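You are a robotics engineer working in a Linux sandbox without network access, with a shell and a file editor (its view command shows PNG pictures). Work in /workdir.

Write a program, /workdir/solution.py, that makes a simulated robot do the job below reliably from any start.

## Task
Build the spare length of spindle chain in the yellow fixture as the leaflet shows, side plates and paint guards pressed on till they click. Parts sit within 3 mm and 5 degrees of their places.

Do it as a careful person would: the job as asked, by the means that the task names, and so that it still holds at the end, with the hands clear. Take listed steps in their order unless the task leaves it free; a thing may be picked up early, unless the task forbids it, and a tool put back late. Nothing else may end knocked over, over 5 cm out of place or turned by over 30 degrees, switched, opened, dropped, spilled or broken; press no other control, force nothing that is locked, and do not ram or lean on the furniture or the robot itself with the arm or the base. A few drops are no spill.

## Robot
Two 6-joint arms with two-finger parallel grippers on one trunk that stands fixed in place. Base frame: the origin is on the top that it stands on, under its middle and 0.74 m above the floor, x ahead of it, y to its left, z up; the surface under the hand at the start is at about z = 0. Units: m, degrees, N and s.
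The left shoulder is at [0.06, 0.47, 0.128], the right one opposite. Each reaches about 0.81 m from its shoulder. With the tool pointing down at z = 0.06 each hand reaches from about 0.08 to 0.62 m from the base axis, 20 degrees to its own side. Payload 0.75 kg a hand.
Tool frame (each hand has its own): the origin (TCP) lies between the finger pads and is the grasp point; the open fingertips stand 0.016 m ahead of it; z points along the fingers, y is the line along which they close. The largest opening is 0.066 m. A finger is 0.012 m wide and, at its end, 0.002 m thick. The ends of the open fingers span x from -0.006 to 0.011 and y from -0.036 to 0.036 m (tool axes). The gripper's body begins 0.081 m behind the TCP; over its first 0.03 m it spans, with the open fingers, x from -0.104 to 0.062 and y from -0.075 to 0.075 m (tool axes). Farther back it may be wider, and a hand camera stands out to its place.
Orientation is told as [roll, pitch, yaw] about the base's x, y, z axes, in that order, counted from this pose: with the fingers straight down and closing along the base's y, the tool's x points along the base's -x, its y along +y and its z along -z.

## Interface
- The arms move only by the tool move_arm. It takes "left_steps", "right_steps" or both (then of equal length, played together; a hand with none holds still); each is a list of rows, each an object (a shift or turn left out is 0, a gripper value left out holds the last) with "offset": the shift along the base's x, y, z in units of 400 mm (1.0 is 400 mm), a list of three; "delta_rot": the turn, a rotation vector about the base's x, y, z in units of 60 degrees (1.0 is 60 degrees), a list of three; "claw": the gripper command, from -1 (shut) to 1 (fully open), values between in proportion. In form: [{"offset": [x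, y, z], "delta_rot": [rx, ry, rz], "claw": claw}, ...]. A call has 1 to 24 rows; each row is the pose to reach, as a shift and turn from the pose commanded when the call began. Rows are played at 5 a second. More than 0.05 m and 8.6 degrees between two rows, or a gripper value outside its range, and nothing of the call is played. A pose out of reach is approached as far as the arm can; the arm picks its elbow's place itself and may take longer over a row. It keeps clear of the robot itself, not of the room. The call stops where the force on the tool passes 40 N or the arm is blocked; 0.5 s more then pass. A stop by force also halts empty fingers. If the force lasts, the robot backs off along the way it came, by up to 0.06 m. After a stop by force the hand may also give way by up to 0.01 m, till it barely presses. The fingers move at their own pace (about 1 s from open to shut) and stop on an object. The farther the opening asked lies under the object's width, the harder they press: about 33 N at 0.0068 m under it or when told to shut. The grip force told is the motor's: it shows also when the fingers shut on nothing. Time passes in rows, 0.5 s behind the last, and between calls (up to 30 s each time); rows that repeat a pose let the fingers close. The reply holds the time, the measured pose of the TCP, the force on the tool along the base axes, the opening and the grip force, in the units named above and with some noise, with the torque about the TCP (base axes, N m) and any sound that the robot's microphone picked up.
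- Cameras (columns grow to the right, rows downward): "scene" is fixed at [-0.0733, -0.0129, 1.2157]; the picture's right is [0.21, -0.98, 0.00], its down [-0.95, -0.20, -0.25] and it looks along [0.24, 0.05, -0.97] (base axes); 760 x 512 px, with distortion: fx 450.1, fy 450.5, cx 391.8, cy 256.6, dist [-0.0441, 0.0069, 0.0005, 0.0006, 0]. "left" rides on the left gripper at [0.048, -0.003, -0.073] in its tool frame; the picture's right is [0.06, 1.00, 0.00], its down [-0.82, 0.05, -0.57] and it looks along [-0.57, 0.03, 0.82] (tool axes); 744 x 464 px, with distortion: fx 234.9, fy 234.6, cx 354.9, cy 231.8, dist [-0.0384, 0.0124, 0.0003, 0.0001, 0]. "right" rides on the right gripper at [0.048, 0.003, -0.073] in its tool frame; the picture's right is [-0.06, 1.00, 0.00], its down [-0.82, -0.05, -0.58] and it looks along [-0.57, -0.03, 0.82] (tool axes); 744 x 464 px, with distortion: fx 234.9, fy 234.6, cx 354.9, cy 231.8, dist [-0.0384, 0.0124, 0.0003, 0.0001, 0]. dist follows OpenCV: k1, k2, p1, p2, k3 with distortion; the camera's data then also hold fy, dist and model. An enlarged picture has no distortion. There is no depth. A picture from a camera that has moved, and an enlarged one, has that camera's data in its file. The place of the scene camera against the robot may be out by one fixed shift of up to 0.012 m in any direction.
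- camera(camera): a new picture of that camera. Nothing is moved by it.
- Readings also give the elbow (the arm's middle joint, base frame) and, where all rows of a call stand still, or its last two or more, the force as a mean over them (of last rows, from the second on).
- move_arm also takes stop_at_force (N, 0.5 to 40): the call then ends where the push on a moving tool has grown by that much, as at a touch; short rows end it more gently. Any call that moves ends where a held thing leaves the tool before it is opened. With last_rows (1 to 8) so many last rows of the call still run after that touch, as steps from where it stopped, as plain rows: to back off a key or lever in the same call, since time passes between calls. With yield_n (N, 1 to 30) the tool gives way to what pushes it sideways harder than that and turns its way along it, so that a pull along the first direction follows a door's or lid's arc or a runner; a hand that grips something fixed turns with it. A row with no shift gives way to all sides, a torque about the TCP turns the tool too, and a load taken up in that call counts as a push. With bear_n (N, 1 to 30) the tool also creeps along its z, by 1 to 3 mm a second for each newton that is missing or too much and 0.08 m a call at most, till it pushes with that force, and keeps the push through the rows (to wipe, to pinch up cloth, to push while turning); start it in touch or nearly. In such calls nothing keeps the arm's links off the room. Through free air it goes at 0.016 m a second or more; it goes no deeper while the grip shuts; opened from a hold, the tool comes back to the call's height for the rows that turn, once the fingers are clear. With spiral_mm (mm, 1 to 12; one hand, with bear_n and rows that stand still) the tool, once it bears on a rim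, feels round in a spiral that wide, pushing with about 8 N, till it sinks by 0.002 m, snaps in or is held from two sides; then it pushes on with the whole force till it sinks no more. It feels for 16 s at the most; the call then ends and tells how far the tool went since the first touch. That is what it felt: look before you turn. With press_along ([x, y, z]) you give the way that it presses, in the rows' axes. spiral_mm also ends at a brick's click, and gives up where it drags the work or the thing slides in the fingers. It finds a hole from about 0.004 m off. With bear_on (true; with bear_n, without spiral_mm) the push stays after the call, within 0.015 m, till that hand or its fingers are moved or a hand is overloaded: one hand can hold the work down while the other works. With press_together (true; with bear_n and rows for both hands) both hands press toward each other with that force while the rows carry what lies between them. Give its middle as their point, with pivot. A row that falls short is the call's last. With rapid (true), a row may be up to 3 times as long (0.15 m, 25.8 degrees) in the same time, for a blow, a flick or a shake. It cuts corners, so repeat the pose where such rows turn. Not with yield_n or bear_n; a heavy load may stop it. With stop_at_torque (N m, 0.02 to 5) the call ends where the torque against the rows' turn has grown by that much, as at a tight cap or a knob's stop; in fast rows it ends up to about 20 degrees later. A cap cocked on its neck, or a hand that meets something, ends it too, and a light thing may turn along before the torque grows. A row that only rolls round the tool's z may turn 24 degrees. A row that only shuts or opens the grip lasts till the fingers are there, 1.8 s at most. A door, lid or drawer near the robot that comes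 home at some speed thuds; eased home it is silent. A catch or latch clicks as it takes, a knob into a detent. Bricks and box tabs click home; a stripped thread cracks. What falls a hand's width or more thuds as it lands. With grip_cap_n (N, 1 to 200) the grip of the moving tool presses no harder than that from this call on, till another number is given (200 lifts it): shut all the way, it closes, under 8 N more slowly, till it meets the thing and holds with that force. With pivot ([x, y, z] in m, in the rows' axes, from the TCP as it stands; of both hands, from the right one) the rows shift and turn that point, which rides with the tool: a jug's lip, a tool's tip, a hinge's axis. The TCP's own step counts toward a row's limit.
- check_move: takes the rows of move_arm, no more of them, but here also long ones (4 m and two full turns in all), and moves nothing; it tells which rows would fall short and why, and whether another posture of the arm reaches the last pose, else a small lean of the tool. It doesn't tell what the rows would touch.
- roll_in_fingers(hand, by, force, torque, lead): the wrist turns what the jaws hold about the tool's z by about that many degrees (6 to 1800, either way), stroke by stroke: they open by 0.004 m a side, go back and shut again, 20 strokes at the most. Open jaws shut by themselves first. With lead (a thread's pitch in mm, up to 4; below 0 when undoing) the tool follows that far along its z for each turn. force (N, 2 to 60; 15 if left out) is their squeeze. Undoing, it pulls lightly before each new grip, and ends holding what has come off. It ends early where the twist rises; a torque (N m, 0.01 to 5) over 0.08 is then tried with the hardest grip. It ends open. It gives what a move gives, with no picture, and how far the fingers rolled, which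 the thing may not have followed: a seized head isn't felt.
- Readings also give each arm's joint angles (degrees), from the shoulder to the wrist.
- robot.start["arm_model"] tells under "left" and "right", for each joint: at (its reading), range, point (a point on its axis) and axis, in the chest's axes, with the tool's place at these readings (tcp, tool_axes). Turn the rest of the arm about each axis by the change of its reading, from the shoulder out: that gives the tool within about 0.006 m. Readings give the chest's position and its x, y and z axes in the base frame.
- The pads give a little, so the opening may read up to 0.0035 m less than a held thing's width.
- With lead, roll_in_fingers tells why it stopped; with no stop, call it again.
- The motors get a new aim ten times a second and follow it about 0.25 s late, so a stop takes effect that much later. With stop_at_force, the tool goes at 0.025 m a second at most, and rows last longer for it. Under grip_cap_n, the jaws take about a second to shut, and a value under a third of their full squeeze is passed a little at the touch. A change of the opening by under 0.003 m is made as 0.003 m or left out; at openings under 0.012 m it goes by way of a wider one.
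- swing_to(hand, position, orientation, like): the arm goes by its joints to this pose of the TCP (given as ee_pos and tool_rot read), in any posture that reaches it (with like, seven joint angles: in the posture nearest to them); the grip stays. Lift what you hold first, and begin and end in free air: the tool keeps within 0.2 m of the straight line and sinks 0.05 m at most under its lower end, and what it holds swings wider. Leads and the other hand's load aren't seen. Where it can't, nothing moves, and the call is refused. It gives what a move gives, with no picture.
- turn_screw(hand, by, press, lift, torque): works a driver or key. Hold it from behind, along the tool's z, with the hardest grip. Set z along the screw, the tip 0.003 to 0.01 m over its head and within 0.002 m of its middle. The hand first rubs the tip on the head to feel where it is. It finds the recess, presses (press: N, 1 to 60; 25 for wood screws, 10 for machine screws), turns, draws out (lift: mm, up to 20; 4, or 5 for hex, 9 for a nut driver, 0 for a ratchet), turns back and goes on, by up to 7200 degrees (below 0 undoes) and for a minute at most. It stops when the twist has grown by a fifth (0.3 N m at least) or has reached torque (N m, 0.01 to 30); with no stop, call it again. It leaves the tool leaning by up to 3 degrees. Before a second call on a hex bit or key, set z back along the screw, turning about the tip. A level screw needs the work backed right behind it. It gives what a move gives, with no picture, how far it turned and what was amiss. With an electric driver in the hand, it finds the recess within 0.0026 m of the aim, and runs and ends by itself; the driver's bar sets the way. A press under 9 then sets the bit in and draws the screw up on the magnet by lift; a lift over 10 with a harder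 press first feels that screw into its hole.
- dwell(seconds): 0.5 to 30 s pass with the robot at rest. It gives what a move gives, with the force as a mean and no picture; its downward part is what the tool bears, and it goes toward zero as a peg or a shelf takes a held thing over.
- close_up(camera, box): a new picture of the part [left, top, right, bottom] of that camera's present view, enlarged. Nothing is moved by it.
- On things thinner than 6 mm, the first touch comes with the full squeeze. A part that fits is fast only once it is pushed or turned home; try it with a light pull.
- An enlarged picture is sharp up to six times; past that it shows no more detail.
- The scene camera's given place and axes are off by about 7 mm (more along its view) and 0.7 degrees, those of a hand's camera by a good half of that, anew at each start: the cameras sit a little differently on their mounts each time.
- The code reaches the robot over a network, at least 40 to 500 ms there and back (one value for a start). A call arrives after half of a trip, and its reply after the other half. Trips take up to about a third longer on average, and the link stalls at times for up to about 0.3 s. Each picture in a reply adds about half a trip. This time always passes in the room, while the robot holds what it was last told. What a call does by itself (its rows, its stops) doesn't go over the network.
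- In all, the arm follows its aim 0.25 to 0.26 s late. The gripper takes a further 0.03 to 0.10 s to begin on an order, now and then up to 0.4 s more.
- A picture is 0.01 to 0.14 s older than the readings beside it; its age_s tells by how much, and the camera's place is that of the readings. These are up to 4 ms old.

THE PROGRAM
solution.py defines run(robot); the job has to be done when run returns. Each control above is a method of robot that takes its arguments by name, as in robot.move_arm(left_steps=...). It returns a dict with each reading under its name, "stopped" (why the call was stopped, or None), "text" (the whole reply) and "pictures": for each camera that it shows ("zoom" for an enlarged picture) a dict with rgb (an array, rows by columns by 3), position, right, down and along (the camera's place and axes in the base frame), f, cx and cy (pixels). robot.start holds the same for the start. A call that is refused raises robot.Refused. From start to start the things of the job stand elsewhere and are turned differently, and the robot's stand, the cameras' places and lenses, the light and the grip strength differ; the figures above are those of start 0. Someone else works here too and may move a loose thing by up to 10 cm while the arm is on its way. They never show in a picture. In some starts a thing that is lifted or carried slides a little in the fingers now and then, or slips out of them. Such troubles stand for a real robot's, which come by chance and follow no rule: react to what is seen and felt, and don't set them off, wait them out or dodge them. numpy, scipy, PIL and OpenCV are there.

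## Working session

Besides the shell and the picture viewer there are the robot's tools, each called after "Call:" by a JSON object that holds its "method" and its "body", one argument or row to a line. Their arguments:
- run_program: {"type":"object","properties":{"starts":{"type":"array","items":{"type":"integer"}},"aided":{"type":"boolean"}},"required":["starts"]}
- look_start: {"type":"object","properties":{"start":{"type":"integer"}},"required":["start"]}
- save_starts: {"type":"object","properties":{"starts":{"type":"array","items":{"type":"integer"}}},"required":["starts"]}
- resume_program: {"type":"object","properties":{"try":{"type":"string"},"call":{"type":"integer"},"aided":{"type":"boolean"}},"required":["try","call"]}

Start 0 reads:
time: 0.0
left_ee_pos: [0.3249, 0.2645, 0.2652]
left_tool_rot: [0.7, 0.8, -0.1]
left_ft_force: [-0.6, 0.8, -0.4]
left_ft_torque: [-0.02, -0.03, -0.02]
left_finger_gap: 0.066
left_gripper_force: 0.1
left_joint angles: [37.8, -3.5, 0.0, 87.1, 0.0, 97.6, 37.7]
left_elbow: [0.0919, 0.4451, 0.431]
right_ee_pos: [0.3874, -0.6277, 0.2351]
right_tool_rot: [0.6, 1.5, -0.2]
right_ft_force: [-0.3, 0.4, 0.2]
right_ft_torque: [-0.05, -0.01, -0.01]
right_finger_gap: 0.066
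right_gripper_force: 0.1
right_joint angles: [-25.7, 1.8, 0.0, 86.5, -0.1, 93.3, -25.5]
right_elbow: [0.122, -0.5002, 0.4262]
chest position: [-0.0001, -0.0001, 0.1278]
chest axes: [[1.0, 0.0, 0.0], [0.0, 1.0, 0.0], [0.0, 0.0, 1.0]]
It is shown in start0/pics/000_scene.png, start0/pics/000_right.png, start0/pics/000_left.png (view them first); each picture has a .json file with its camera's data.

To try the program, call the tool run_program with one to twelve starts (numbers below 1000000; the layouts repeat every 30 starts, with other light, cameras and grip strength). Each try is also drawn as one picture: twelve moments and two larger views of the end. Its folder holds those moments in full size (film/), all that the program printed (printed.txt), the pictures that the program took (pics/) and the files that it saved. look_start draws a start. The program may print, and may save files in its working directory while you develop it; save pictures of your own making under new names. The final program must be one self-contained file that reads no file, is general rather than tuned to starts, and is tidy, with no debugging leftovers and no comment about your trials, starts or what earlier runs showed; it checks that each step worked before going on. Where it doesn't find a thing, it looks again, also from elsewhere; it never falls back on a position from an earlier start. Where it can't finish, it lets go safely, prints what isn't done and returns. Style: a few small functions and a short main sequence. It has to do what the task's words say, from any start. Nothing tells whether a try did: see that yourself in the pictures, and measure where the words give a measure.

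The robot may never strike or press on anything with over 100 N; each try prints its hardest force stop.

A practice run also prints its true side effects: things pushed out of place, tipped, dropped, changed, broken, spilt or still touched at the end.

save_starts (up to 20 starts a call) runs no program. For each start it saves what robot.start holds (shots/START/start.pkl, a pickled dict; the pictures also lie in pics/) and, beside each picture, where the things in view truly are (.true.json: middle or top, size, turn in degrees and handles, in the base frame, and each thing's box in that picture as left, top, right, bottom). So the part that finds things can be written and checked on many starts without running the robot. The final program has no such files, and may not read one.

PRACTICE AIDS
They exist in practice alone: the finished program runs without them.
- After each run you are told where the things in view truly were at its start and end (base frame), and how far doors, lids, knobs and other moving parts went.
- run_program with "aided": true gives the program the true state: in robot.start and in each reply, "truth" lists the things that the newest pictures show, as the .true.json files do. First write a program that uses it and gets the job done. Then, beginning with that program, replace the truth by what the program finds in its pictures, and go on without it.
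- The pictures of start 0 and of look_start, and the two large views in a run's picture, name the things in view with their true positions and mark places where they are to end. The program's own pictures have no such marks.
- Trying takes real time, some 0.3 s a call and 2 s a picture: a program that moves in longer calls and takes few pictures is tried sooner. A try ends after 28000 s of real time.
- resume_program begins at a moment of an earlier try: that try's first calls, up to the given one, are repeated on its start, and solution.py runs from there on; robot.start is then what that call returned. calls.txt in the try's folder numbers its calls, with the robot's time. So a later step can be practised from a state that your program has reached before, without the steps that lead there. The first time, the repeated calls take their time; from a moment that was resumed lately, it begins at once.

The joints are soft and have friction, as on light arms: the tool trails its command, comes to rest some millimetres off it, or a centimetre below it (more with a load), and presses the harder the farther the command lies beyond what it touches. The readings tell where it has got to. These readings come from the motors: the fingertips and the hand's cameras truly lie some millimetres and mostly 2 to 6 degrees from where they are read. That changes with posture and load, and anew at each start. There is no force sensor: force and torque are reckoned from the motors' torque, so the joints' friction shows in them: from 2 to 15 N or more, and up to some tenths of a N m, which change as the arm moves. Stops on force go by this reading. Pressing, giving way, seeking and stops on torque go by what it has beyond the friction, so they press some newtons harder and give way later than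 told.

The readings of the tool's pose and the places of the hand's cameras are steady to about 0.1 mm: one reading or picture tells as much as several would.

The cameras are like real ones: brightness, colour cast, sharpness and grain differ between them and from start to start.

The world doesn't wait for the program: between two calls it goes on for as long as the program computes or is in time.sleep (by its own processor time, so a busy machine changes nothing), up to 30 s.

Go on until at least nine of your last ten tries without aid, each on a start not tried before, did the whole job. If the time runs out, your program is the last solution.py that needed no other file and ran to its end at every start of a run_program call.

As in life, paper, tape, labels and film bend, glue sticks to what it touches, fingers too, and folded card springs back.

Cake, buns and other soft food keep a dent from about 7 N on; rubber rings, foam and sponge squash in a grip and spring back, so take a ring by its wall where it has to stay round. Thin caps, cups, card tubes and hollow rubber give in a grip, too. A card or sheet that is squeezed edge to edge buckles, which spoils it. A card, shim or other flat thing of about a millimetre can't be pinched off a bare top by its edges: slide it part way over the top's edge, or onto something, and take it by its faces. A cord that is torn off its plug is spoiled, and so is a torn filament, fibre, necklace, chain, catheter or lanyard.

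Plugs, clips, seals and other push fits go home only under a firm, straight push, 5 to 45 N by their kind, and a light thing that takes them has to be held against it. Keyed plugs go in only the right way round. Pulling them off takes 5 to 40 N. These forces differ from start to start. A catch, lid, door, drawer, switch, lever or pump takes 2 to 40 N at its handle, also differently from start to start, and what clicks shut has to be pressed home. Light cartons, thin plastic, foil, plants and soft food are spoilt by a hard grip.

```bash
cd /workdir; ls -laR . | head -50; cat start0/pics/*.json; nproc; free -g; python3 -V
```

```text
.:
total 16
drwxr-xr-x  4 agent agent 4096 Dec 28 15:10 .
drwxr-xr-x 22 root  root  4096 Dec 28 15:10 ..
drwxr-xr-x  2 agent agent 4096 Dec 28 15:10 pics
drwxr-xr-x  3 agent agent 4096 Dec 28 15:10 start0

./pics:
total 8
drwxr-xr-x 2 agent agent 4096 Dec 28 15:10 .
drwxr-xr-x 4 agent agent 4096 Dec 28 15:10 ..

./start0:
total 12
drwxr-xr-x 3 agent agent 4096 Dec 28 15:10 .
drwxr-xr-x 4 agent agent 4096 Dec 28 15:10 ..
drwxr-xr-x 2 agent agent 4096 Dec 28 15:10 pics

./start0/pics:
total 1408
drwxr-xr-x 2 agent agent   4096 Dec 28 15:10 .
drwxr-xr-x 3 agent agent   4096 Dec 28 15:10 ..
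-rw-r--r-- 1 agent agent    275 Jan  1  1970 000_left.json
-rw-r--r-- 1 agent agent 419178 Jan  1  1970 000_left.png
-rw-r--r-- 1 agent agent    276 Jan  1  1970 000_right.json
-rw-r--r-- 1 agent agent 396298 Jan  1  1970 000_right.png
-rw-r--r-- 1 agent agent    278 Jan  1  1970 000_scene.json
-rw-r--r-- 1 agent agent 598104 Jan  1  1970 000_scene.png
{"position": [0.2783, 0.2617, 0.3379], "right": [-0.0587, 0.9982, 0.0137], "down": [0.8252, 0.0407, 0.5635], "along": [0.5619, 0.0445, -0.826], "f": 234.9, "cx": 354.9, "cy": 231.8, "fy": 234.6, "dist": [-0.0384, 0.0124, 0.0003, 0.0001, 0], "model": "radial", "age_s": 0.027}{"position": [0.3414, -0.6246, 0.3089], "right": [0.0632, 0.9979, 0.0096], "down": [0.8312, -0.0579, 0.553], "along": [0.5525, -0.027, -0.8332], "f": 234.9, "cx": 354.9, "cy": 231.8, "fy": 234.6, "dist": [-0.0384, 0.0124, 0.0003, 0.0001, 0], "model": "radial", "age_s": 0.038}{"position": [-0.0733, -0.0129, 1.2157], "right": [0.2066, -0.9784, 0.0], "down": [-0.9484, -0.2003, -0.2457], "along": [0.2404, 0.0508, -0.9694], "f": 450.1, "cx": 391.8, "cy": 256.6, "fy": 450.5, "dist": [-0.0441, 0.0069, 0.0005, 0.0006, 0], "model": "radial", "age_s": 0.075}2
               total        used        free      shared  buff/cache   available
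Mem:               3           0           3           0           0           3
Swap:              0           0           0
Python 3.13.15
```

View /workdir/start0/pics/000_scene.png

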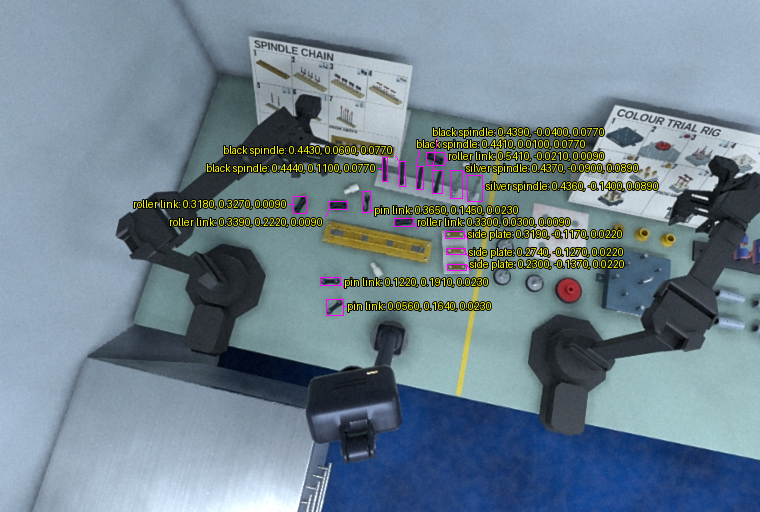

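View /workdir/start0/pics/000_right.png

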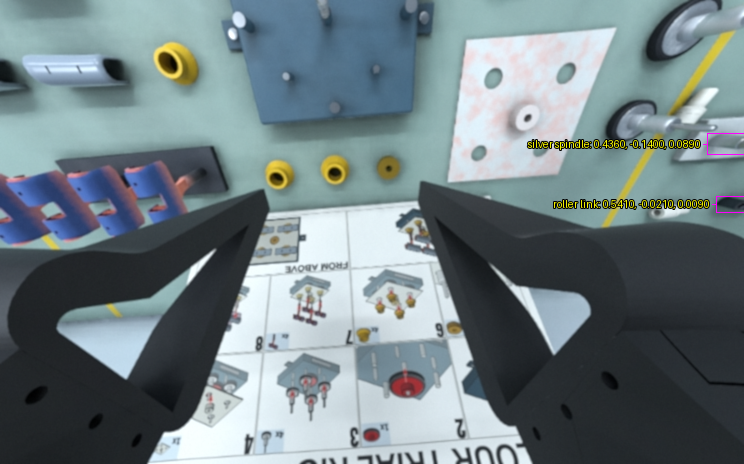

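View /workdir/start0/pics/000_left.png

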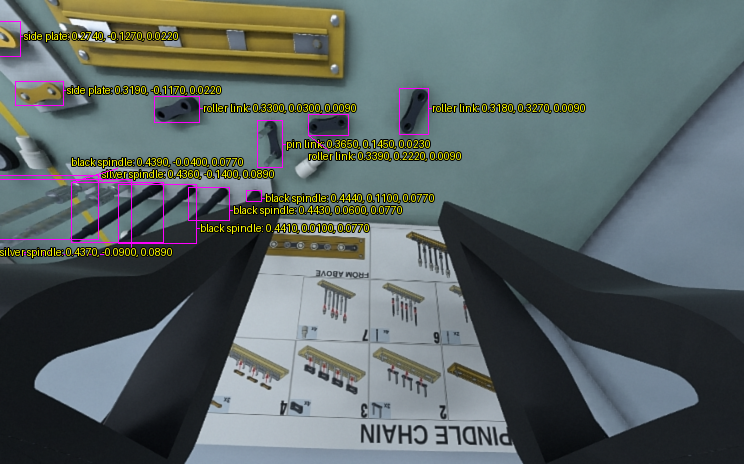

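Call:
{"method": "save_starts", "body": {
  "starts": [0,1,2,3,4,5,6,7,8,9,10,11,12,13,14,15,16,17,18,19]
}}

```text
shots/0: start.pkl, pics/000_scene.true.json, pics/000_right.true.json, pics/000_left.true.json
shots/1: start.pkl, pics/000_scene.true.json, pics/000_right.true.json, pics/000_left.true.json
shots/2: start.pkl, pics/000_scene.true.json, pics/000_right.true.json, pics/000_left.true.json
shots/3: start.pkl, pics/000_scene.true.json, pics/000_right.true.json, pics/000_left.true.json
shots/4: start.pkl, pics/000_scene.true.json, pics/000_right.true.json, pics/000_left.true.json
shots/5: start.pkl, pics/000_scene.true.json, pics/000_right.true.json, pics/000_left.true.json
shots/6: start.pkl, pics/000_scene.true.json, pics/000_right.true.json, pics/000_left.true.json
shots/7: start.pkl, pics/000_scene.true.json, pics/000_right.true.json, pics/000_left.true.json
shots/8: start.pkl, pics/000_scene.true.json, pics/000_right.true.json, pics/000_left.true.json
shots/9: start.pkl, pics/000_scene.true.json, pics/000_right.true.json, pics/000_left.true.json
shots/10: start.pkl, pics/000_scene.true.json, pics/000_right.true.json, pics/000_left.true.json
shots/11: start.pkl, pics/000_scene.true.json, pics/000_right.true.json, pics/000_left.true.json
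shots/12: start.pkl, pics/000_scene.true.json, pics/000_right.true.json, pics/000_left.true.json
shots/13: start.pkl, pics/000_scene.true.json, pics/000_right.true.json, pics/000_left.true.json
shots/14: start.pkl, pics/000_scene.true.json, pics/000_right.true.json, pics/000_left.true.json
shots/15: start.pkl, pics/000_scene.true.json, pics/000_right.true.json, pics/000_left.true.json
shots/16: start.pkl, pics/000_scene.true.json, pics/000_right.true.json, pics/000_left.true.json
shots/17: start.pkl, pics/000_scene.true.json, pics/000_right.true.json, pics/000_left.true.json
shots/18: start.pkl, pics/000_scene.true.json, pics/000_right.true.json, pics/000_left.true.json
shots/19: start.pkl, pics/000_scene.true.json, pics/000_right.true.json, pics/000_left.true.json
```

```bash
cd /workdir; ls -R shots | head -30; cat shots/0/pics/*scene*.true.json
```

```text
shots:
0
1
10
11
12
13
14
15
16
17
18
19
2
3
4
5
6
7
8
9

shots/0:
pics
start.pkl

shots/0/pics:
000_left.json
000_left.png
000_left.true.json
{"time_s": 0.0, "things": [{"name": "pin link", "centre": [0.056, 0.164, 0.023], "size": [0.051, 0.016, 0.046], "yaw": -39.0, "tilt": 0, "foot_top_z": [0.0, 0.046], "box": [326, 299, 343, 315]}, {"name": "pin link", "centre": [0.365, 0.145, 0.023], "size": [0.051, 0.016, 0.046], "yaw": -176.0, "tilt": 0, "foot_top_z": [0.0, 0.046], "box": [362, 191, 370, 212]}, {"name": "pin link", "centre": [0.122, 0.191, 0.023], "size": [0.051, 0.016, 0.046], "yaw": -75.0, "tilt": 0, "foot_top_z": [0.0, 0.046], "box": [320, 277, 340, 285]}, {"name": "roller link", "centre": [0.33, 0.03, 0.009], "size": [0.051, 0.016, 0.018], "yaw": -71.0, "tilt": 0, "foot_top_z": [0.0, 0.018], "box": [394, 218, 413, 226]}, {"name": "roller link", "centre": [0.318, 0.327, 0.009], "size": [0.051, 0.016, 0.018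], "yaw": -17.0, "tilt": 0, "foot_top_z": [0.0, 0.018], "box": [293, 196, 306, 213]}, {"name": "roller link", "centre": [0.339, 0.222, 0.009], "size": [0.051, 0.016, 0.018], "yaw": -78.0, "tilt": 0, "foot_top_z": [0.0, 0.018], "box": [329, 201, 347, 209]}, {"name": "roller link", "centre": [0.541, -0.021, 0.009], "size": [0.051, 0.016, 0.018], "yaw": -106.0, "tilt": 0, "foot_top_z": [0.0, 0.018], "box": [426, 152, 444, 165]}, {"name": "black spindle", "centre": [0.444, 0.11, 0.077], "size": [0.014, 0.014, 0.133], "yaw": 88.0, "tilt": 0, "foot_top_z": [0.01, 0.143], "box": [382, 157, 387, 181]}, {"name": "silver spindle", "centre": [0.437, -0.09, 0.089], "size": [0.019, 0.019, 0.157], "yaw": 88.0, "tilt": 0, "foot_top_z": [0.01, 0.167], "box": [450, 170, 462, 198]}, {"name": "black spindle", "centre": [0.443, 0.06, 0.077], "size": [0.014, 0.014, 0.133], "yaw": 88.0, "tilt": 0, "foot_top_z": [0.01, 0.143], "box": [399, 161, 405, 186]}, {"name": "black spindle", "centre": [0.441, 0.01, 0.077], "size": [0.014, 0.014, 0.133], "yaw": 88.0, "tilt": 0, "foot_top_z": [0.01, 0.143], "box": [416, 166, 423, 189]}, {"name": "silver spindle", "centre": [0.436, -0.14, 0.089], "size": [0.019, 0.019, 0.157], "yaw": 88.0, "tilt": 0, "foot_top_z": [0.01, 0.167], "box": [467, 175, 482, 201]}, {"name": "black spindle", "centre": [0.439, -0.04, 0.077], "size": [0.014, 0.014, 0.133], "yaw": 88.0, "tilt": 0, "foot_top_z": [0.01, 0.143], "box": [432, 170, 442, 193]}, {"name": "side plate", "centre": [0.23, -0.137, 0.022], "size": [0.051, 0.016, 0.003], "yaw": -77.0, "tilt": 0, "foot_top_z": [0.02, 0.023], "box": [447, 264, 466, 270]}, {"name": "side plate", "centre": [0.274, -0.127, 0.022], "size": [0.051, 0.016, 0.003], "yaw": -77.0, "tilt": 0, "foot_top_z": [0.02, 0.023], "box": [446, 248, 465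, 254]}, {"name": "side plate", "centre": [0.319, -0.117, 0.022], "size": [0.051, 0.016, 0.003], "yaw": -77.0, "tilt": 0, "foot_top_z": [0.02, 0.023], "box": [445, 231, 464, 238]}]}
```

```bash
cd /workdir; cat > peek.py <<'E'
import pickle, json, numpy as np
s=pickle.load(open('shots/0/start.pkl','rb'))
for k,v in s.items():
    if k=='pictures':
        for c,p in v.items():
            print(c,{a:(b.shape if hasattr(b,'shape') else b) for a,b in p.items()})
    else: print(k,':',v)
E
python3 peek.py; pip list 2>/dev/null
python3 -c "
from PIL import Image
for g in range(2):
  W=Image.new('RGB',(760*2,512*3))
  for i in range(6):
    W.paste(Image.open(f'/workdir/shots/{g*6+i}/pics/000_scene.png'),((i%2)*760,(i//2)*512))
  W.save(f'/workdir/pics/m{g}.png')
"
```

```text
stopped : None
text : time: 0.0
left_ee_pos: [0.3249, 0.2645, 0.2652]
left_tool_rot: [0.7, 0.8, -0.1]
left_ft_force: [-0.6, 0.8, -0.4]
left_ft_torque: [-0.02, -0.03, -0.02]
left_finger_gap: 0.066
left_gripper_force: 0.1
left_joint angles: [37.8, -3.5, 0.0, 87.1, 0.0, 97.6, 37.7]
left_elbow: [0.0919, 0.4451, 0.431]
right_ee_pos: [0.3874, -0.6277, 0.2351]
right_tool_rot: [0.6, 1.5, -0.2]
right_ft_force: [-0.3, 0.4, 0.2]
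right_ft_torque: [-0.05, -0.01, -0.01]
right_finger_gap: 0.066
right_gripper_force: 0.1
right_joint angles: [-25.7, 1.8, 0.0, 86.5, -0.1, 93.3, -25.5]
right_elbow: [0.122, -0.5002, 0.4262]
chest position: [-0.0001, -0.0001, 0.1278]
chest axes: [[1.0, 0.0, 0.0], [0.0, 1.0, 0.0], [0.0, 0.0, 1.0]]
time : 0.0
left_ee_pos : [0.3249, 0.2645, 0.2652]
left_tool_rot : [0.7, 0.8, -0.1]
left_ft_force : [-0.6, 0.8, -0.4]
left_ft_torque : [-0.02, -0.03, -0.02]
left_finger_gap : 0.066
left_gripper_force : 0.1
left_joint angles : [37.8, -3.5, 0.0, 87.1, 0.0, 97.6, 37.7]
left_elbow : [0.0919, 0.4451, 0.431]
right_ee_pos : [0.3874, -0.6277, 0.2351]
right_tool_rot : [0.6, 1.5, -0.2]
right_ft_force : [-0.3, 0.4, 0.2]
right_ft_torque : [-0.05, -0.01, -0.01]
right_finger_gap : 0.066
right_gripper_force : 0.1
right_joint angles : [-25.7, 1.8, 0.0, 86.5, -0.1, 93.3, -25.5]
right_elbow : [0.122, -0.5002, 0.4262]
chest position : [-0.0001, -0.0001, 0.1278]
chest axes : [[1.0, 0.0, 0.0], [0.0, 1.0, 0.0], [0.0, 0.0, 1.0]]
scene {'position': (3,), 'right': (3,), 'down': (3,), 'along': (3,), 'f': 450.1, 'cx': 391.8, 'cy': 256.6, 'fy': 450.5, 'dist': (5,), 'model': 'radial', 'age_s': 0.075, 'rgb': (512, 760, 3)}
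right {'position': (3,), 'right': (3,), 'down': (3,), 'along': (3,), 'f': 234.9, 'cx': 354.9, 'cy': 231.8, 'fy': 234.6, 'dist': (5,), 'model': 'radial', 'age_s': 0.038, 'rgb': (464, 744, 3)}
left {'position': (3,), 'right': (3,), 'down': (3,), 'along': (3,), 'f': 234.9, 'cx': 354.9, 'cy': 231.8, 'fy': 234.6, 'dist': (5,), 'model': 'radial', 'age_s': 0.027, 'rgb': (464, 744, 3)}
arm_model : {'left': {'at': [37.82, -3.52, 0.0, 87.06, 0.0, 97.57, 37.69], 'range': [[-175.0, 175.0], [-104.0, 70.0], [0.0, 0.0], [2.0, 178.0], [-175.0, 175.0], [-105.0, 126.0], [-175.0, 175.0]], 'point': [[0.06, 0.47, -0.048], [0.06, 0.47, 0.0], [0.06, 0.47, 0.0], [0.0924, 0.4449, 0.3031], [0.2494, 0.323, 0.3257], [0.3279, 0.2621, 0.3369], [0.3263, 0.2633, 0.2322]], 'axis': [[0.0, 0.0, -1.0], [0.6131, 0.79, 0.0], [0.0, 0.0, 0.0], [0.6131, 0.79, 0.0], [-0.785, 0.6092, -0.1126], [0.6131, 0.79, 0.0], [0.0152, -0.0118, 0.9998]], 'slides': [False, False, False, False, False, False, False], 'tcp': [0.3249, 0.2645, 0.1372], 'tool_axes': [[-0.9999, 0.0013, 0.0144], [0.0015, 0.9999, 0.0118], [-0.0144, 0.0118, -0.9998]]}, 'right': {'at': [-25.67, 1.84, 0.0, 86.47, -0.13, 93.33, -25.51], 'range': [[-175.0, 175.0], [-104.0, 70.0], [0.0, 0.0], [2.0, 178.0], [-175.0, 175.0], [-105.0, 126.0], [-175.0, 175.0]], 'point': [[0.06, -0.47, -0.048], [0.06, -0.47, 0.0], [0.06, -0.47, 0.0], [0.1223, -0.4999, 0.298], [0.3025, -0.5865, 0.3039], [0.3926, -0.6298, 0.3068], [0.3898, -0.6288, 0.2021]], 'axis': [[0.0, 0.0, 1.0], [0.4331, 0.9013, 0.0], [0.0, 0.0, 0.0], [0.4331, 0.9013, 0.0], [0.9009, -0.4329, 0.0296], [0.4332, 0.9013, -0.0023], [-0.0267, 0.0102, -0.9996]], 'slides': [False, False, False, False, False, False, False], 'tcp': [0.3874, -0.6278, 0.1072], 'tool_axes': [[-0.9997, 0.0035, 0.0259], [0.0037, 0.9999, 0.0101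], [-0.0259, 0.0102, -0.9996]]}}
```

View /workdir/pics/m0.png

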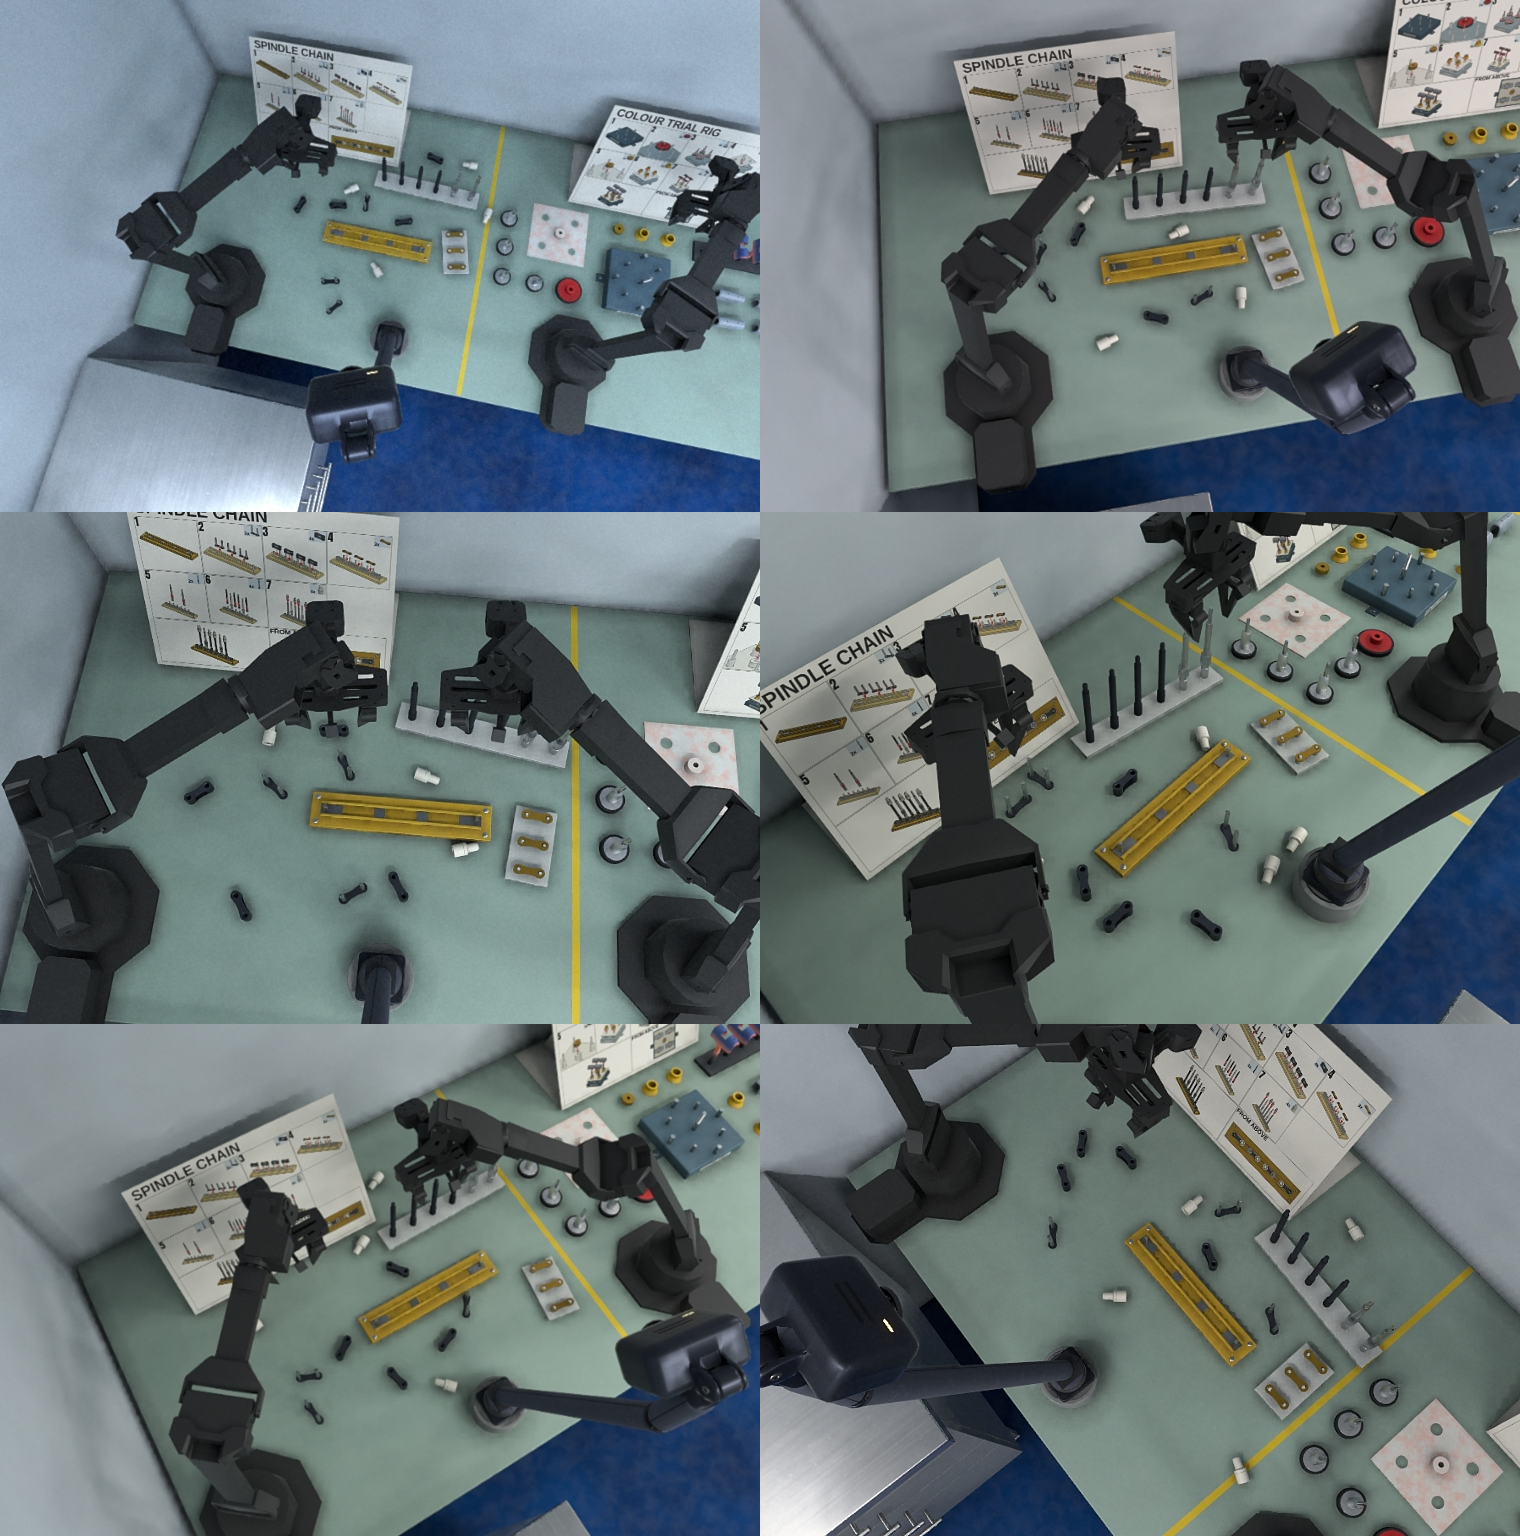

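```bash
cd /workdir; cat > solution.py <<'E'
import numpy as np
def run(robot):
    # move the left arm aside, look at the leaflet
    rows=[{"offset":[-0.02*i/0.4*0.5,0.04*i/0.4*0.5,0.0]} for i in range(1,13)]
    r=robot.move_arm(left_steps=rows)
    print(r['text'])
    print(r.keys(), r['pictures'].keys())
    r=robot.camera(camera='scene')
    for box in [[125,0,265,100],[255,0,405,100],[135,60,275,160],[255,60,405,180],[140,110,280,190],[300,270,400,340],[400,270,500,350],[490,280,580,380],[390,150,590,270],[230,230,380,330],[320,340,420,410]]:
        r=robot.close_up(camera='scene',box=box)
        print({k:(v.shape if k=='rgb' else v) for k,v in r['pictures']['zoom'].items()})
    print(r['text'])
E
```

```text
(no output)
```

Call:
{"method": "run_program", "body": {
  "starts": [2],
  "aided": true
}}

```text
start 2: the program ran to its end; ended at 5 s after 13 calls; force stops 0; side effects: none; picture: runs/002_start2/film.png
truly, at the start (base frame, m): pin link middle [0.337, 0.09, 0.023], turned 30.0 degrees; pin link middle [0.289, 0.205, 0.023], turned -126.0 degrees; pin link middle [0.125, 0.056, 0.023], turned -54.0 degrees; roller link middle [0.399, 0.117, 0.009], turned 95.0 degrees; roller link middle [0.141, -0.015, 0.009], turned -147.0 degrees; roller link middle [0.268, 0.331, 0.009], turned 130.0 degrees; roller link middle [0.089, 0.231, 0.009], turned -146.0 degrees; black spindle middle [0.436, -0.016, 0.077], turned 80.0 degrees; silver spindle middle [0.403, -0.213, 0.089], turned 80.0 degrees; black spindle middle [0.428, -0.065, 0.077], turned 80.0 degrees; black spindle middle [0.42, -0.114, 0.077], turned 80.0 degrees; silver spindle middle [0.395, -0.262, 0.089], turned 80.0 degrees; black spindle middle [0.411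, -0.163, 0.077], turned 80.0 degrees; side plate middle [0.182, -0.222, 0.022], turned -97.0 degrees; side plate middle [0.228, -0.228, 0.022], turned -97.0 degrees; side plate middle [0.273, -0.233, 0.022], turned -97.0 degrees
truly, at the end (base frame, m): pin link middle [0.337, 0.09, 0.023], turned 30.0 degrees; pin link middle [0.289, 0.205, 0.023], turned -126.0 degrees; pin link middle [0.125, 0.056, 0.023], turned -54.0 degrees; roller link middle [0.399, 0.117, 0.009], turned 95.0 degrees; roller link middle [0.141, -0.015, 0.009], turned -147.0 degrees; roller link middle [0.268, 0.331, 0.009], turned 130.0 degrees; roller link middle [0.089, 0.231, 0.009], turned -146.0 degrees; black spindle middle [0.436, -0.016, 0.077], turned 80.0 degrees; silver spindle middle [0.403, -0.213, 0.089], turned 80.0 degrees; black spindle middle [0.428, -0.065, 0.077], turned 80.0 degrees; black spindle middle [0.42, -0.114, 0.077], turned 80.0 degrees; silver spindle middle [0.395, -0.262, 0.089], turned 80.0 degrees; black spindle middle [0.411, -0.163, 0.077], turned 80.0 degrees; side plate middle [0.182, -0.222, 0.022], turned -97.0 degrees; side plate middle [0.228, -0.228, 0.022], turned -97.0 degrees; side plate middle [0.273, -0.233, 0.022], turned -97.0 degrees
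: array([ 0.3135,  0.0256, -0.9492]), 'f': 3232.2, 'cx': 692.8, 'cy': 1296.8, 'age_s': 0.096, 'rgb': (511, 760, 3)}
{'position': array([-0.0047, -0.0075,  1.052 ]), 'right': array([ 0.0814, -0.9967,  0.    ]), 'down': array([-0.9461, -0.0773, -0.3145]), 'along': array([ 0.3135,  0.0256, -0.9492]), 'f': 3232.2, 'cx': 1324.2, 'cy': 995.8, 'age_s': 0.1, 'rgb': (511, 760, 3)}
{'position': array([-0.0047, -0.0075,  1.052 ]), 'right': array([ 0.0814, -0.9967,  0.    ]), 'down': array([-0.9461, -0.0773, -0.3145]), 'along': array([ 0.3135,  0.0256, -0.9492]), 'f': 2720.7, 'cx': 642.3, 'cy': 833.9, 'age_s': 0.07, 'rgb': (511, 760, 3)}
{'position': array([-0.0047, -0.0075,  1.052 ]), 'right': array([ 0.0814, -0.9967,  0.    ]), 'down': array([-0.9461, -0.0773, -0.3145]), 'along': array([ 0.3135,  0.0256, -0.9492]), 'f': 3448.2, 'cx': 1358.5, 'cy': 829.0, 'age_s': 0.074, 'rgb': (511, 760, 3)}
{'position': array([-0.0047, -0.0075,  1.052 ]), 'right': array([ 0.0814, -0.9967,  0.    ]), 'down': array([-0.9461, -0.0773, -0.3145]), 'along': array([ 0.3135,  0.0256, -0.9492]), 'f': 4709.3, 'cx': 685.5, 'cy': -98.0, 'age_s': 0.077, 'rgb': (511, 760, 3)}
{'position': array([-0.0047, -0.0075,  1.052 ]), 'right': array([ 0.0814, -0.9967,  0.    ]), 'down': array([-0.9461, -0.0773, -0.3145]), 'along': array([ 0.3135,  0.0256, -0.9492]), 'f': 4115.6, 'cx': 8.0, 'cy': -85.6, 'age_s': 0.081, 'rgb': (511, 760, 3)}
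{'position': array([-0.0047, -0.0075,  1.052 ]), 'right': array([ 0.0814, -0.9967,  0.    ]), 'down': array([-0.9461, -0.0773, -0.3145]), 'along': array([ 0.3135,  0.0256, -0.9492]), 'f': 3284.1, 'cx': -351.0, 'cy': -119.3, 'age_s': 0.084, 'rgb': (511, 760, 3)}
{'position': array([-0.0047, -0.0075,  1.052 ]), 'right': array([ 0.0814, -0.9967,  0.    ]), 'down': array([-0.9461, -0.0773, -0.3145]), 'along': array([ 0.3135,  0.0256, -0.9492]), 'f': 2440.5, 'cx': 6.6, 'cy': 432.5, 'age_s': 0.088, 'rgb': (511, 760, 3)}
{'position': array([-0.0047, -0.0075,  1.052 ]), 'right': array([ 0.0814, -0.9967,  0.    ]), 'down': array([-0.9461, -0.0773, -0.3145]), 'along': array([ 0.3135,  0.0256, -0.9492]), 'f': 3257.7, 'cx': 819.5, 'cy': 136.9, 'age_s': 0.091, 'rgb': (511, 760, 3)}
{'position': array([-0.0047, -0.0075,  1.052 ]), 'right': array([ 0.0814, -0.9967,  0.    ]), 'down': array([-0.9461, -0.0773, -0.3145]), 'along': array([ 0.3135,  0.0256, -0.9492]), 'f': 4692.2, 'cx': 539.1, 'cy': -606.7, 'age_s': 0.095, 'rgb': (511, 760, 3)}
7.27 times; it has an f, cx and cy of its own
```

```bash
cd /workdir; ls -R runs | head -60; head -40 runs/002_start2/printed.txt; cat runs/002_start2/calls.txt
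python3 -c "
from PIL import Image
import glob
fs=sorted(glob.glob('/workdir/runs/002_start2/pics/*zoom*.png'))
for g in range(2):
  W=Image.new('RGB',(760*2,512*3))
  for i,f in enumerate(fs[g*6:g*6+6]):
    W.paste(Image.open(f),((i%2)*760,(i//2)*512))
  W.save(f'/workdir/pics/m{g}.png')
"
```

```text
runs:
002_start2

runs/002_start2:
calls.txt
film
film.png
pics
printed.txt
solution.py

runs/002_start2/film:
00_0s.png
01_0s.png
02_0s.png
03_3s.png
04_3s.png
05_3s.png
06_3s.png
07_3s.png
08_3s.png
09_5s.png
10_5s.png
11_5s.png

runs/002_start2/pics:
000_left.json
000_left.png
000_right.json
000_right.png
000_scene.json
000_scene.png
002_scene.json
002_scene.png
003_zoom.json
003_zoom.png
004_zoom.json
004_zoom.png
005_zoom.json
005_zoom.png
006_zoom.json
006_zoom.png
007_zoom.json
007_zoom.png
008_zoom.json
008_zoom.png
009_zoom.json
009_zoom.png
010_zoom.json
010_zoom.png
011_zoom.json
011_zoom.png
012_zoom.json
012_zoom.png
013_zoom.json
013_zoom.png
time: 3.1
left_ee_pos: [0.2294, 0.3161, 0.2207]
left_tool_rot: [1.0, 1.1, 0.0]
left_ft_force: [-1.0, -0.1, -1.3]
left_ft_torque: [0.02, 0.01, 0.02]
left_finger_gap: 0.0659
left_gripper_force: 0.1
left_joint angles: [42.3, -23.6, 0.0, 114.9, 0.0, 90.3, 42.2]
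left_elbow: [0.0112, 0.5139, 0.427]
right_ee_pos: [0.3307, -0.12, 0.2507]
right_tool_rot: [-1.0, 0.9, 0.4]
right_ft_force: [0.1, -0.2, 0.2]
right_ft_torque: [-0.01, 0.0, 0.0]
right_finger_gap: 0.0659
right_gripper_force: 0.1
right_joint angles: [52.2, 18.7, 0.0, 60.3, 0.1, 102.4, 51.8]
right_elbow: [0.154, -0.349, 0.393]
left joints allow a turn about the tool's z of: [210.0, -130.0]
the left upper arm leant on something, up to 31 N
chest position: [-0.0002, -0.0001, 0.128]
chest axes: [[1.0, 0.0001, 0.0], [-0.0001, 1.0, 0.0], [0.0, 0.0, 1.0]]
hardest press of base, trunk or arm so far: 31 N
stops so far: 1
stopped in row 12 (left hand): the arm was blocked (upper arm on something outside); the commanded pose is now the measured one
dict_keys(['stopped', 'text', 'time', 'left_ee_pos', 'left_tool_rot', 'left_ft_force', 'left_ft_torque', 'left_finger_gap', 'left_gripper_force', 'left_joint angles', 'left_elbow', 'right_ee_pos', 'right_tool_rot', 'right_ft_force', 'right_ft_torque', 'right_finger_gap', 'right_gripper_force', 'right_joint angles', 'right_elbow', "left joints allow a turn about the tool's z of", 'the left upper arm leant on something, up to 31 N', 'chest position', 'chest axes', 'hardest press of base, trunk or arm so far', 'stops so far', 'stopped in row 12 (left hand)', 'truth', 'pictures']) dict_keys([])
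{'position': array([-0.0047, -0.0075,  1.052 ]), 'right': array([ 0.0814, -0.9967,  0.    ]), 'down': array([-0.9461, -0.0773, -0.3145]), 'along': array([ 0.3135,  0.0256, -0.9492]), 'f': 3195.0, 'cx': 1366.2, 'cy': 1289.4, 'age_s': 0.073, 'rgb': (511, 760, 3)}
{'position': array([-0.0047, -0.0075,  1.052 ]), 'right': array([ 0.0814, -0.9967,  0.    ]), 'down': array([-0.9461, -0.0773, -0.3145]), 'along': array([ 0.3135,  0.0256, -0.9492]), 'f': 3232.2, 'cx': 692.8, 'cy': 1296.8, 'age_s': 0.096, 'rgb': (511, 760, 3)}
{'position': array([-0.0047, -0.0075,  1.052 ]), 'right': array([ 0.0814, -0.9967,  0.    ]), 'down': array([-0.9461, -0.0773, -0.3145]), 'along': array([ 0.3135,  0.0256, -0.9492]), 'f': 3232.2, 'cx': 1324.2, 'cy': 995.8, 'age_s': 0.1, 'rgb': (511, 760, 3)}
{'position': array([-0.0047, -0.0075,  1.052 ]), 'right': array([ 0.0814, -0.9967,  0.    ]), 'down': array([-0.9461, -0.0773, -0.3145]), 'along': array([ 0.3135,  0.0256, -0.9492]), 'f': 2720.7, 'cx': 642.3, 'cy': 833.9, 'age_s': 0.07, 'rgb': (511, 760, 3)}
{'position': array([-0.0047, -0.0075,  1.052 ]), 'right': array([ 0.0814, -0.9967,  0.    ]), 'down': array([-0.9461, -0.0773, -0.3145]), 'along': array([ 0.3135,  0.0256, -0.9492]), 'f': 3448.2, 'cx': 1358.5, 'cy': 829.0, 'age_s': 0.074, 'rgb': (511, 760, 3)}
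{'position': array([-0.0047, -0.0075,  1.052 ]), 'right': array([ 0.0814, -0.9967,  0.    ]), 'down': array([-0.9461, -0.0773, -0.3145]), 'along': array([ 0.3135,  0.0256, -0.9492]), 'f': 4709.3, 'cx': 685.5, 'cy': -98.0, 'age_s': 0.077, 'rgb': (511, 760, 3)}
{'position': array([-0.0047, -0.0075,  1.052 ]), 'right': array([ 0.0814, -0.9967,  0.    ]), 'down': array([-0.9461, -0.0773, -0.3145]), 'along': array([ 0.3135,  0.0256, -0.9492]), 'f': 4115.6, 'cx': 8.0, 'cy': -85.6, 'age_s': 0.081, 'rgb': (511, 760, 3)}
{'position': array([-0.0047, -0.0075,  1.052 ]), 'right': array([ 0.0814, -0.9967,  0.    ]), 'down': array([-0.9461, -0.0773, -0.3145]), 'along': array([ 0.3135,  0.0256, -0.9492]), 'f': 3284.1, 'cx': -351.0, 'cy': -119.3, 'age_s': 0.084, 'rgb': (511, 760, 3)}
{'position': array([-0.0047, -0.0075,  1.052 ]), 'right': array([ 0.0814, -0.9967,  0.    ]), 'down': array([-0.9461, -0.0773, -0.3145]), 'along': array([ 0.3135,  0.0256, -0.9492]), 'f': 2440.5, 'cx': 6.6, 'cy': 432.5, 'age_s': 0.088, 'rgb': (511, 760, 3)}
{'position': array([-0.0047, -0.0075,  1.052 ]), 'right': array([ 0.0814, -0.9967,  0.    ]), 'down': array([-0.9461, -0.0773, -0.3145]), 'along': array([ 0.3135,  0.0256, -0.9492]), 'f': 3257.7, 'cx': 819.5, 'cy': 136.9, 'age_s': 0.091, 'rgb': (511, 760, 3)}
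{'position': array([-0.0047, -0.0075,  1.052 ]), 'right': array([ 0.0814, -0.9967,  0.    ]), 'down': array([-0.9461, -0.0773, -0.3145]), 'along': array([ 0.3135,  0.0256, -0.9492]), 'f': 4692.2, 'cx': 539.1, 'cy': -606.7, 'age_s': 0.095, 'rgb': (511, 760, 3)}
7.27 times; it has an f, cx and cy of its own
1 3.1 s move_arm
2 3.2 s camera
3 3.4 s close_up
4 3.7 s close_up
5 3.9 s close_up
6 4.0 s close_up
7 4.2 s close_up
8 4.4 s close_up
9 4.5 s close_up
10 4.7 s close_up
11 4.9 s close_up
12 5.0 s close_up
13 5.2 s close_up
```

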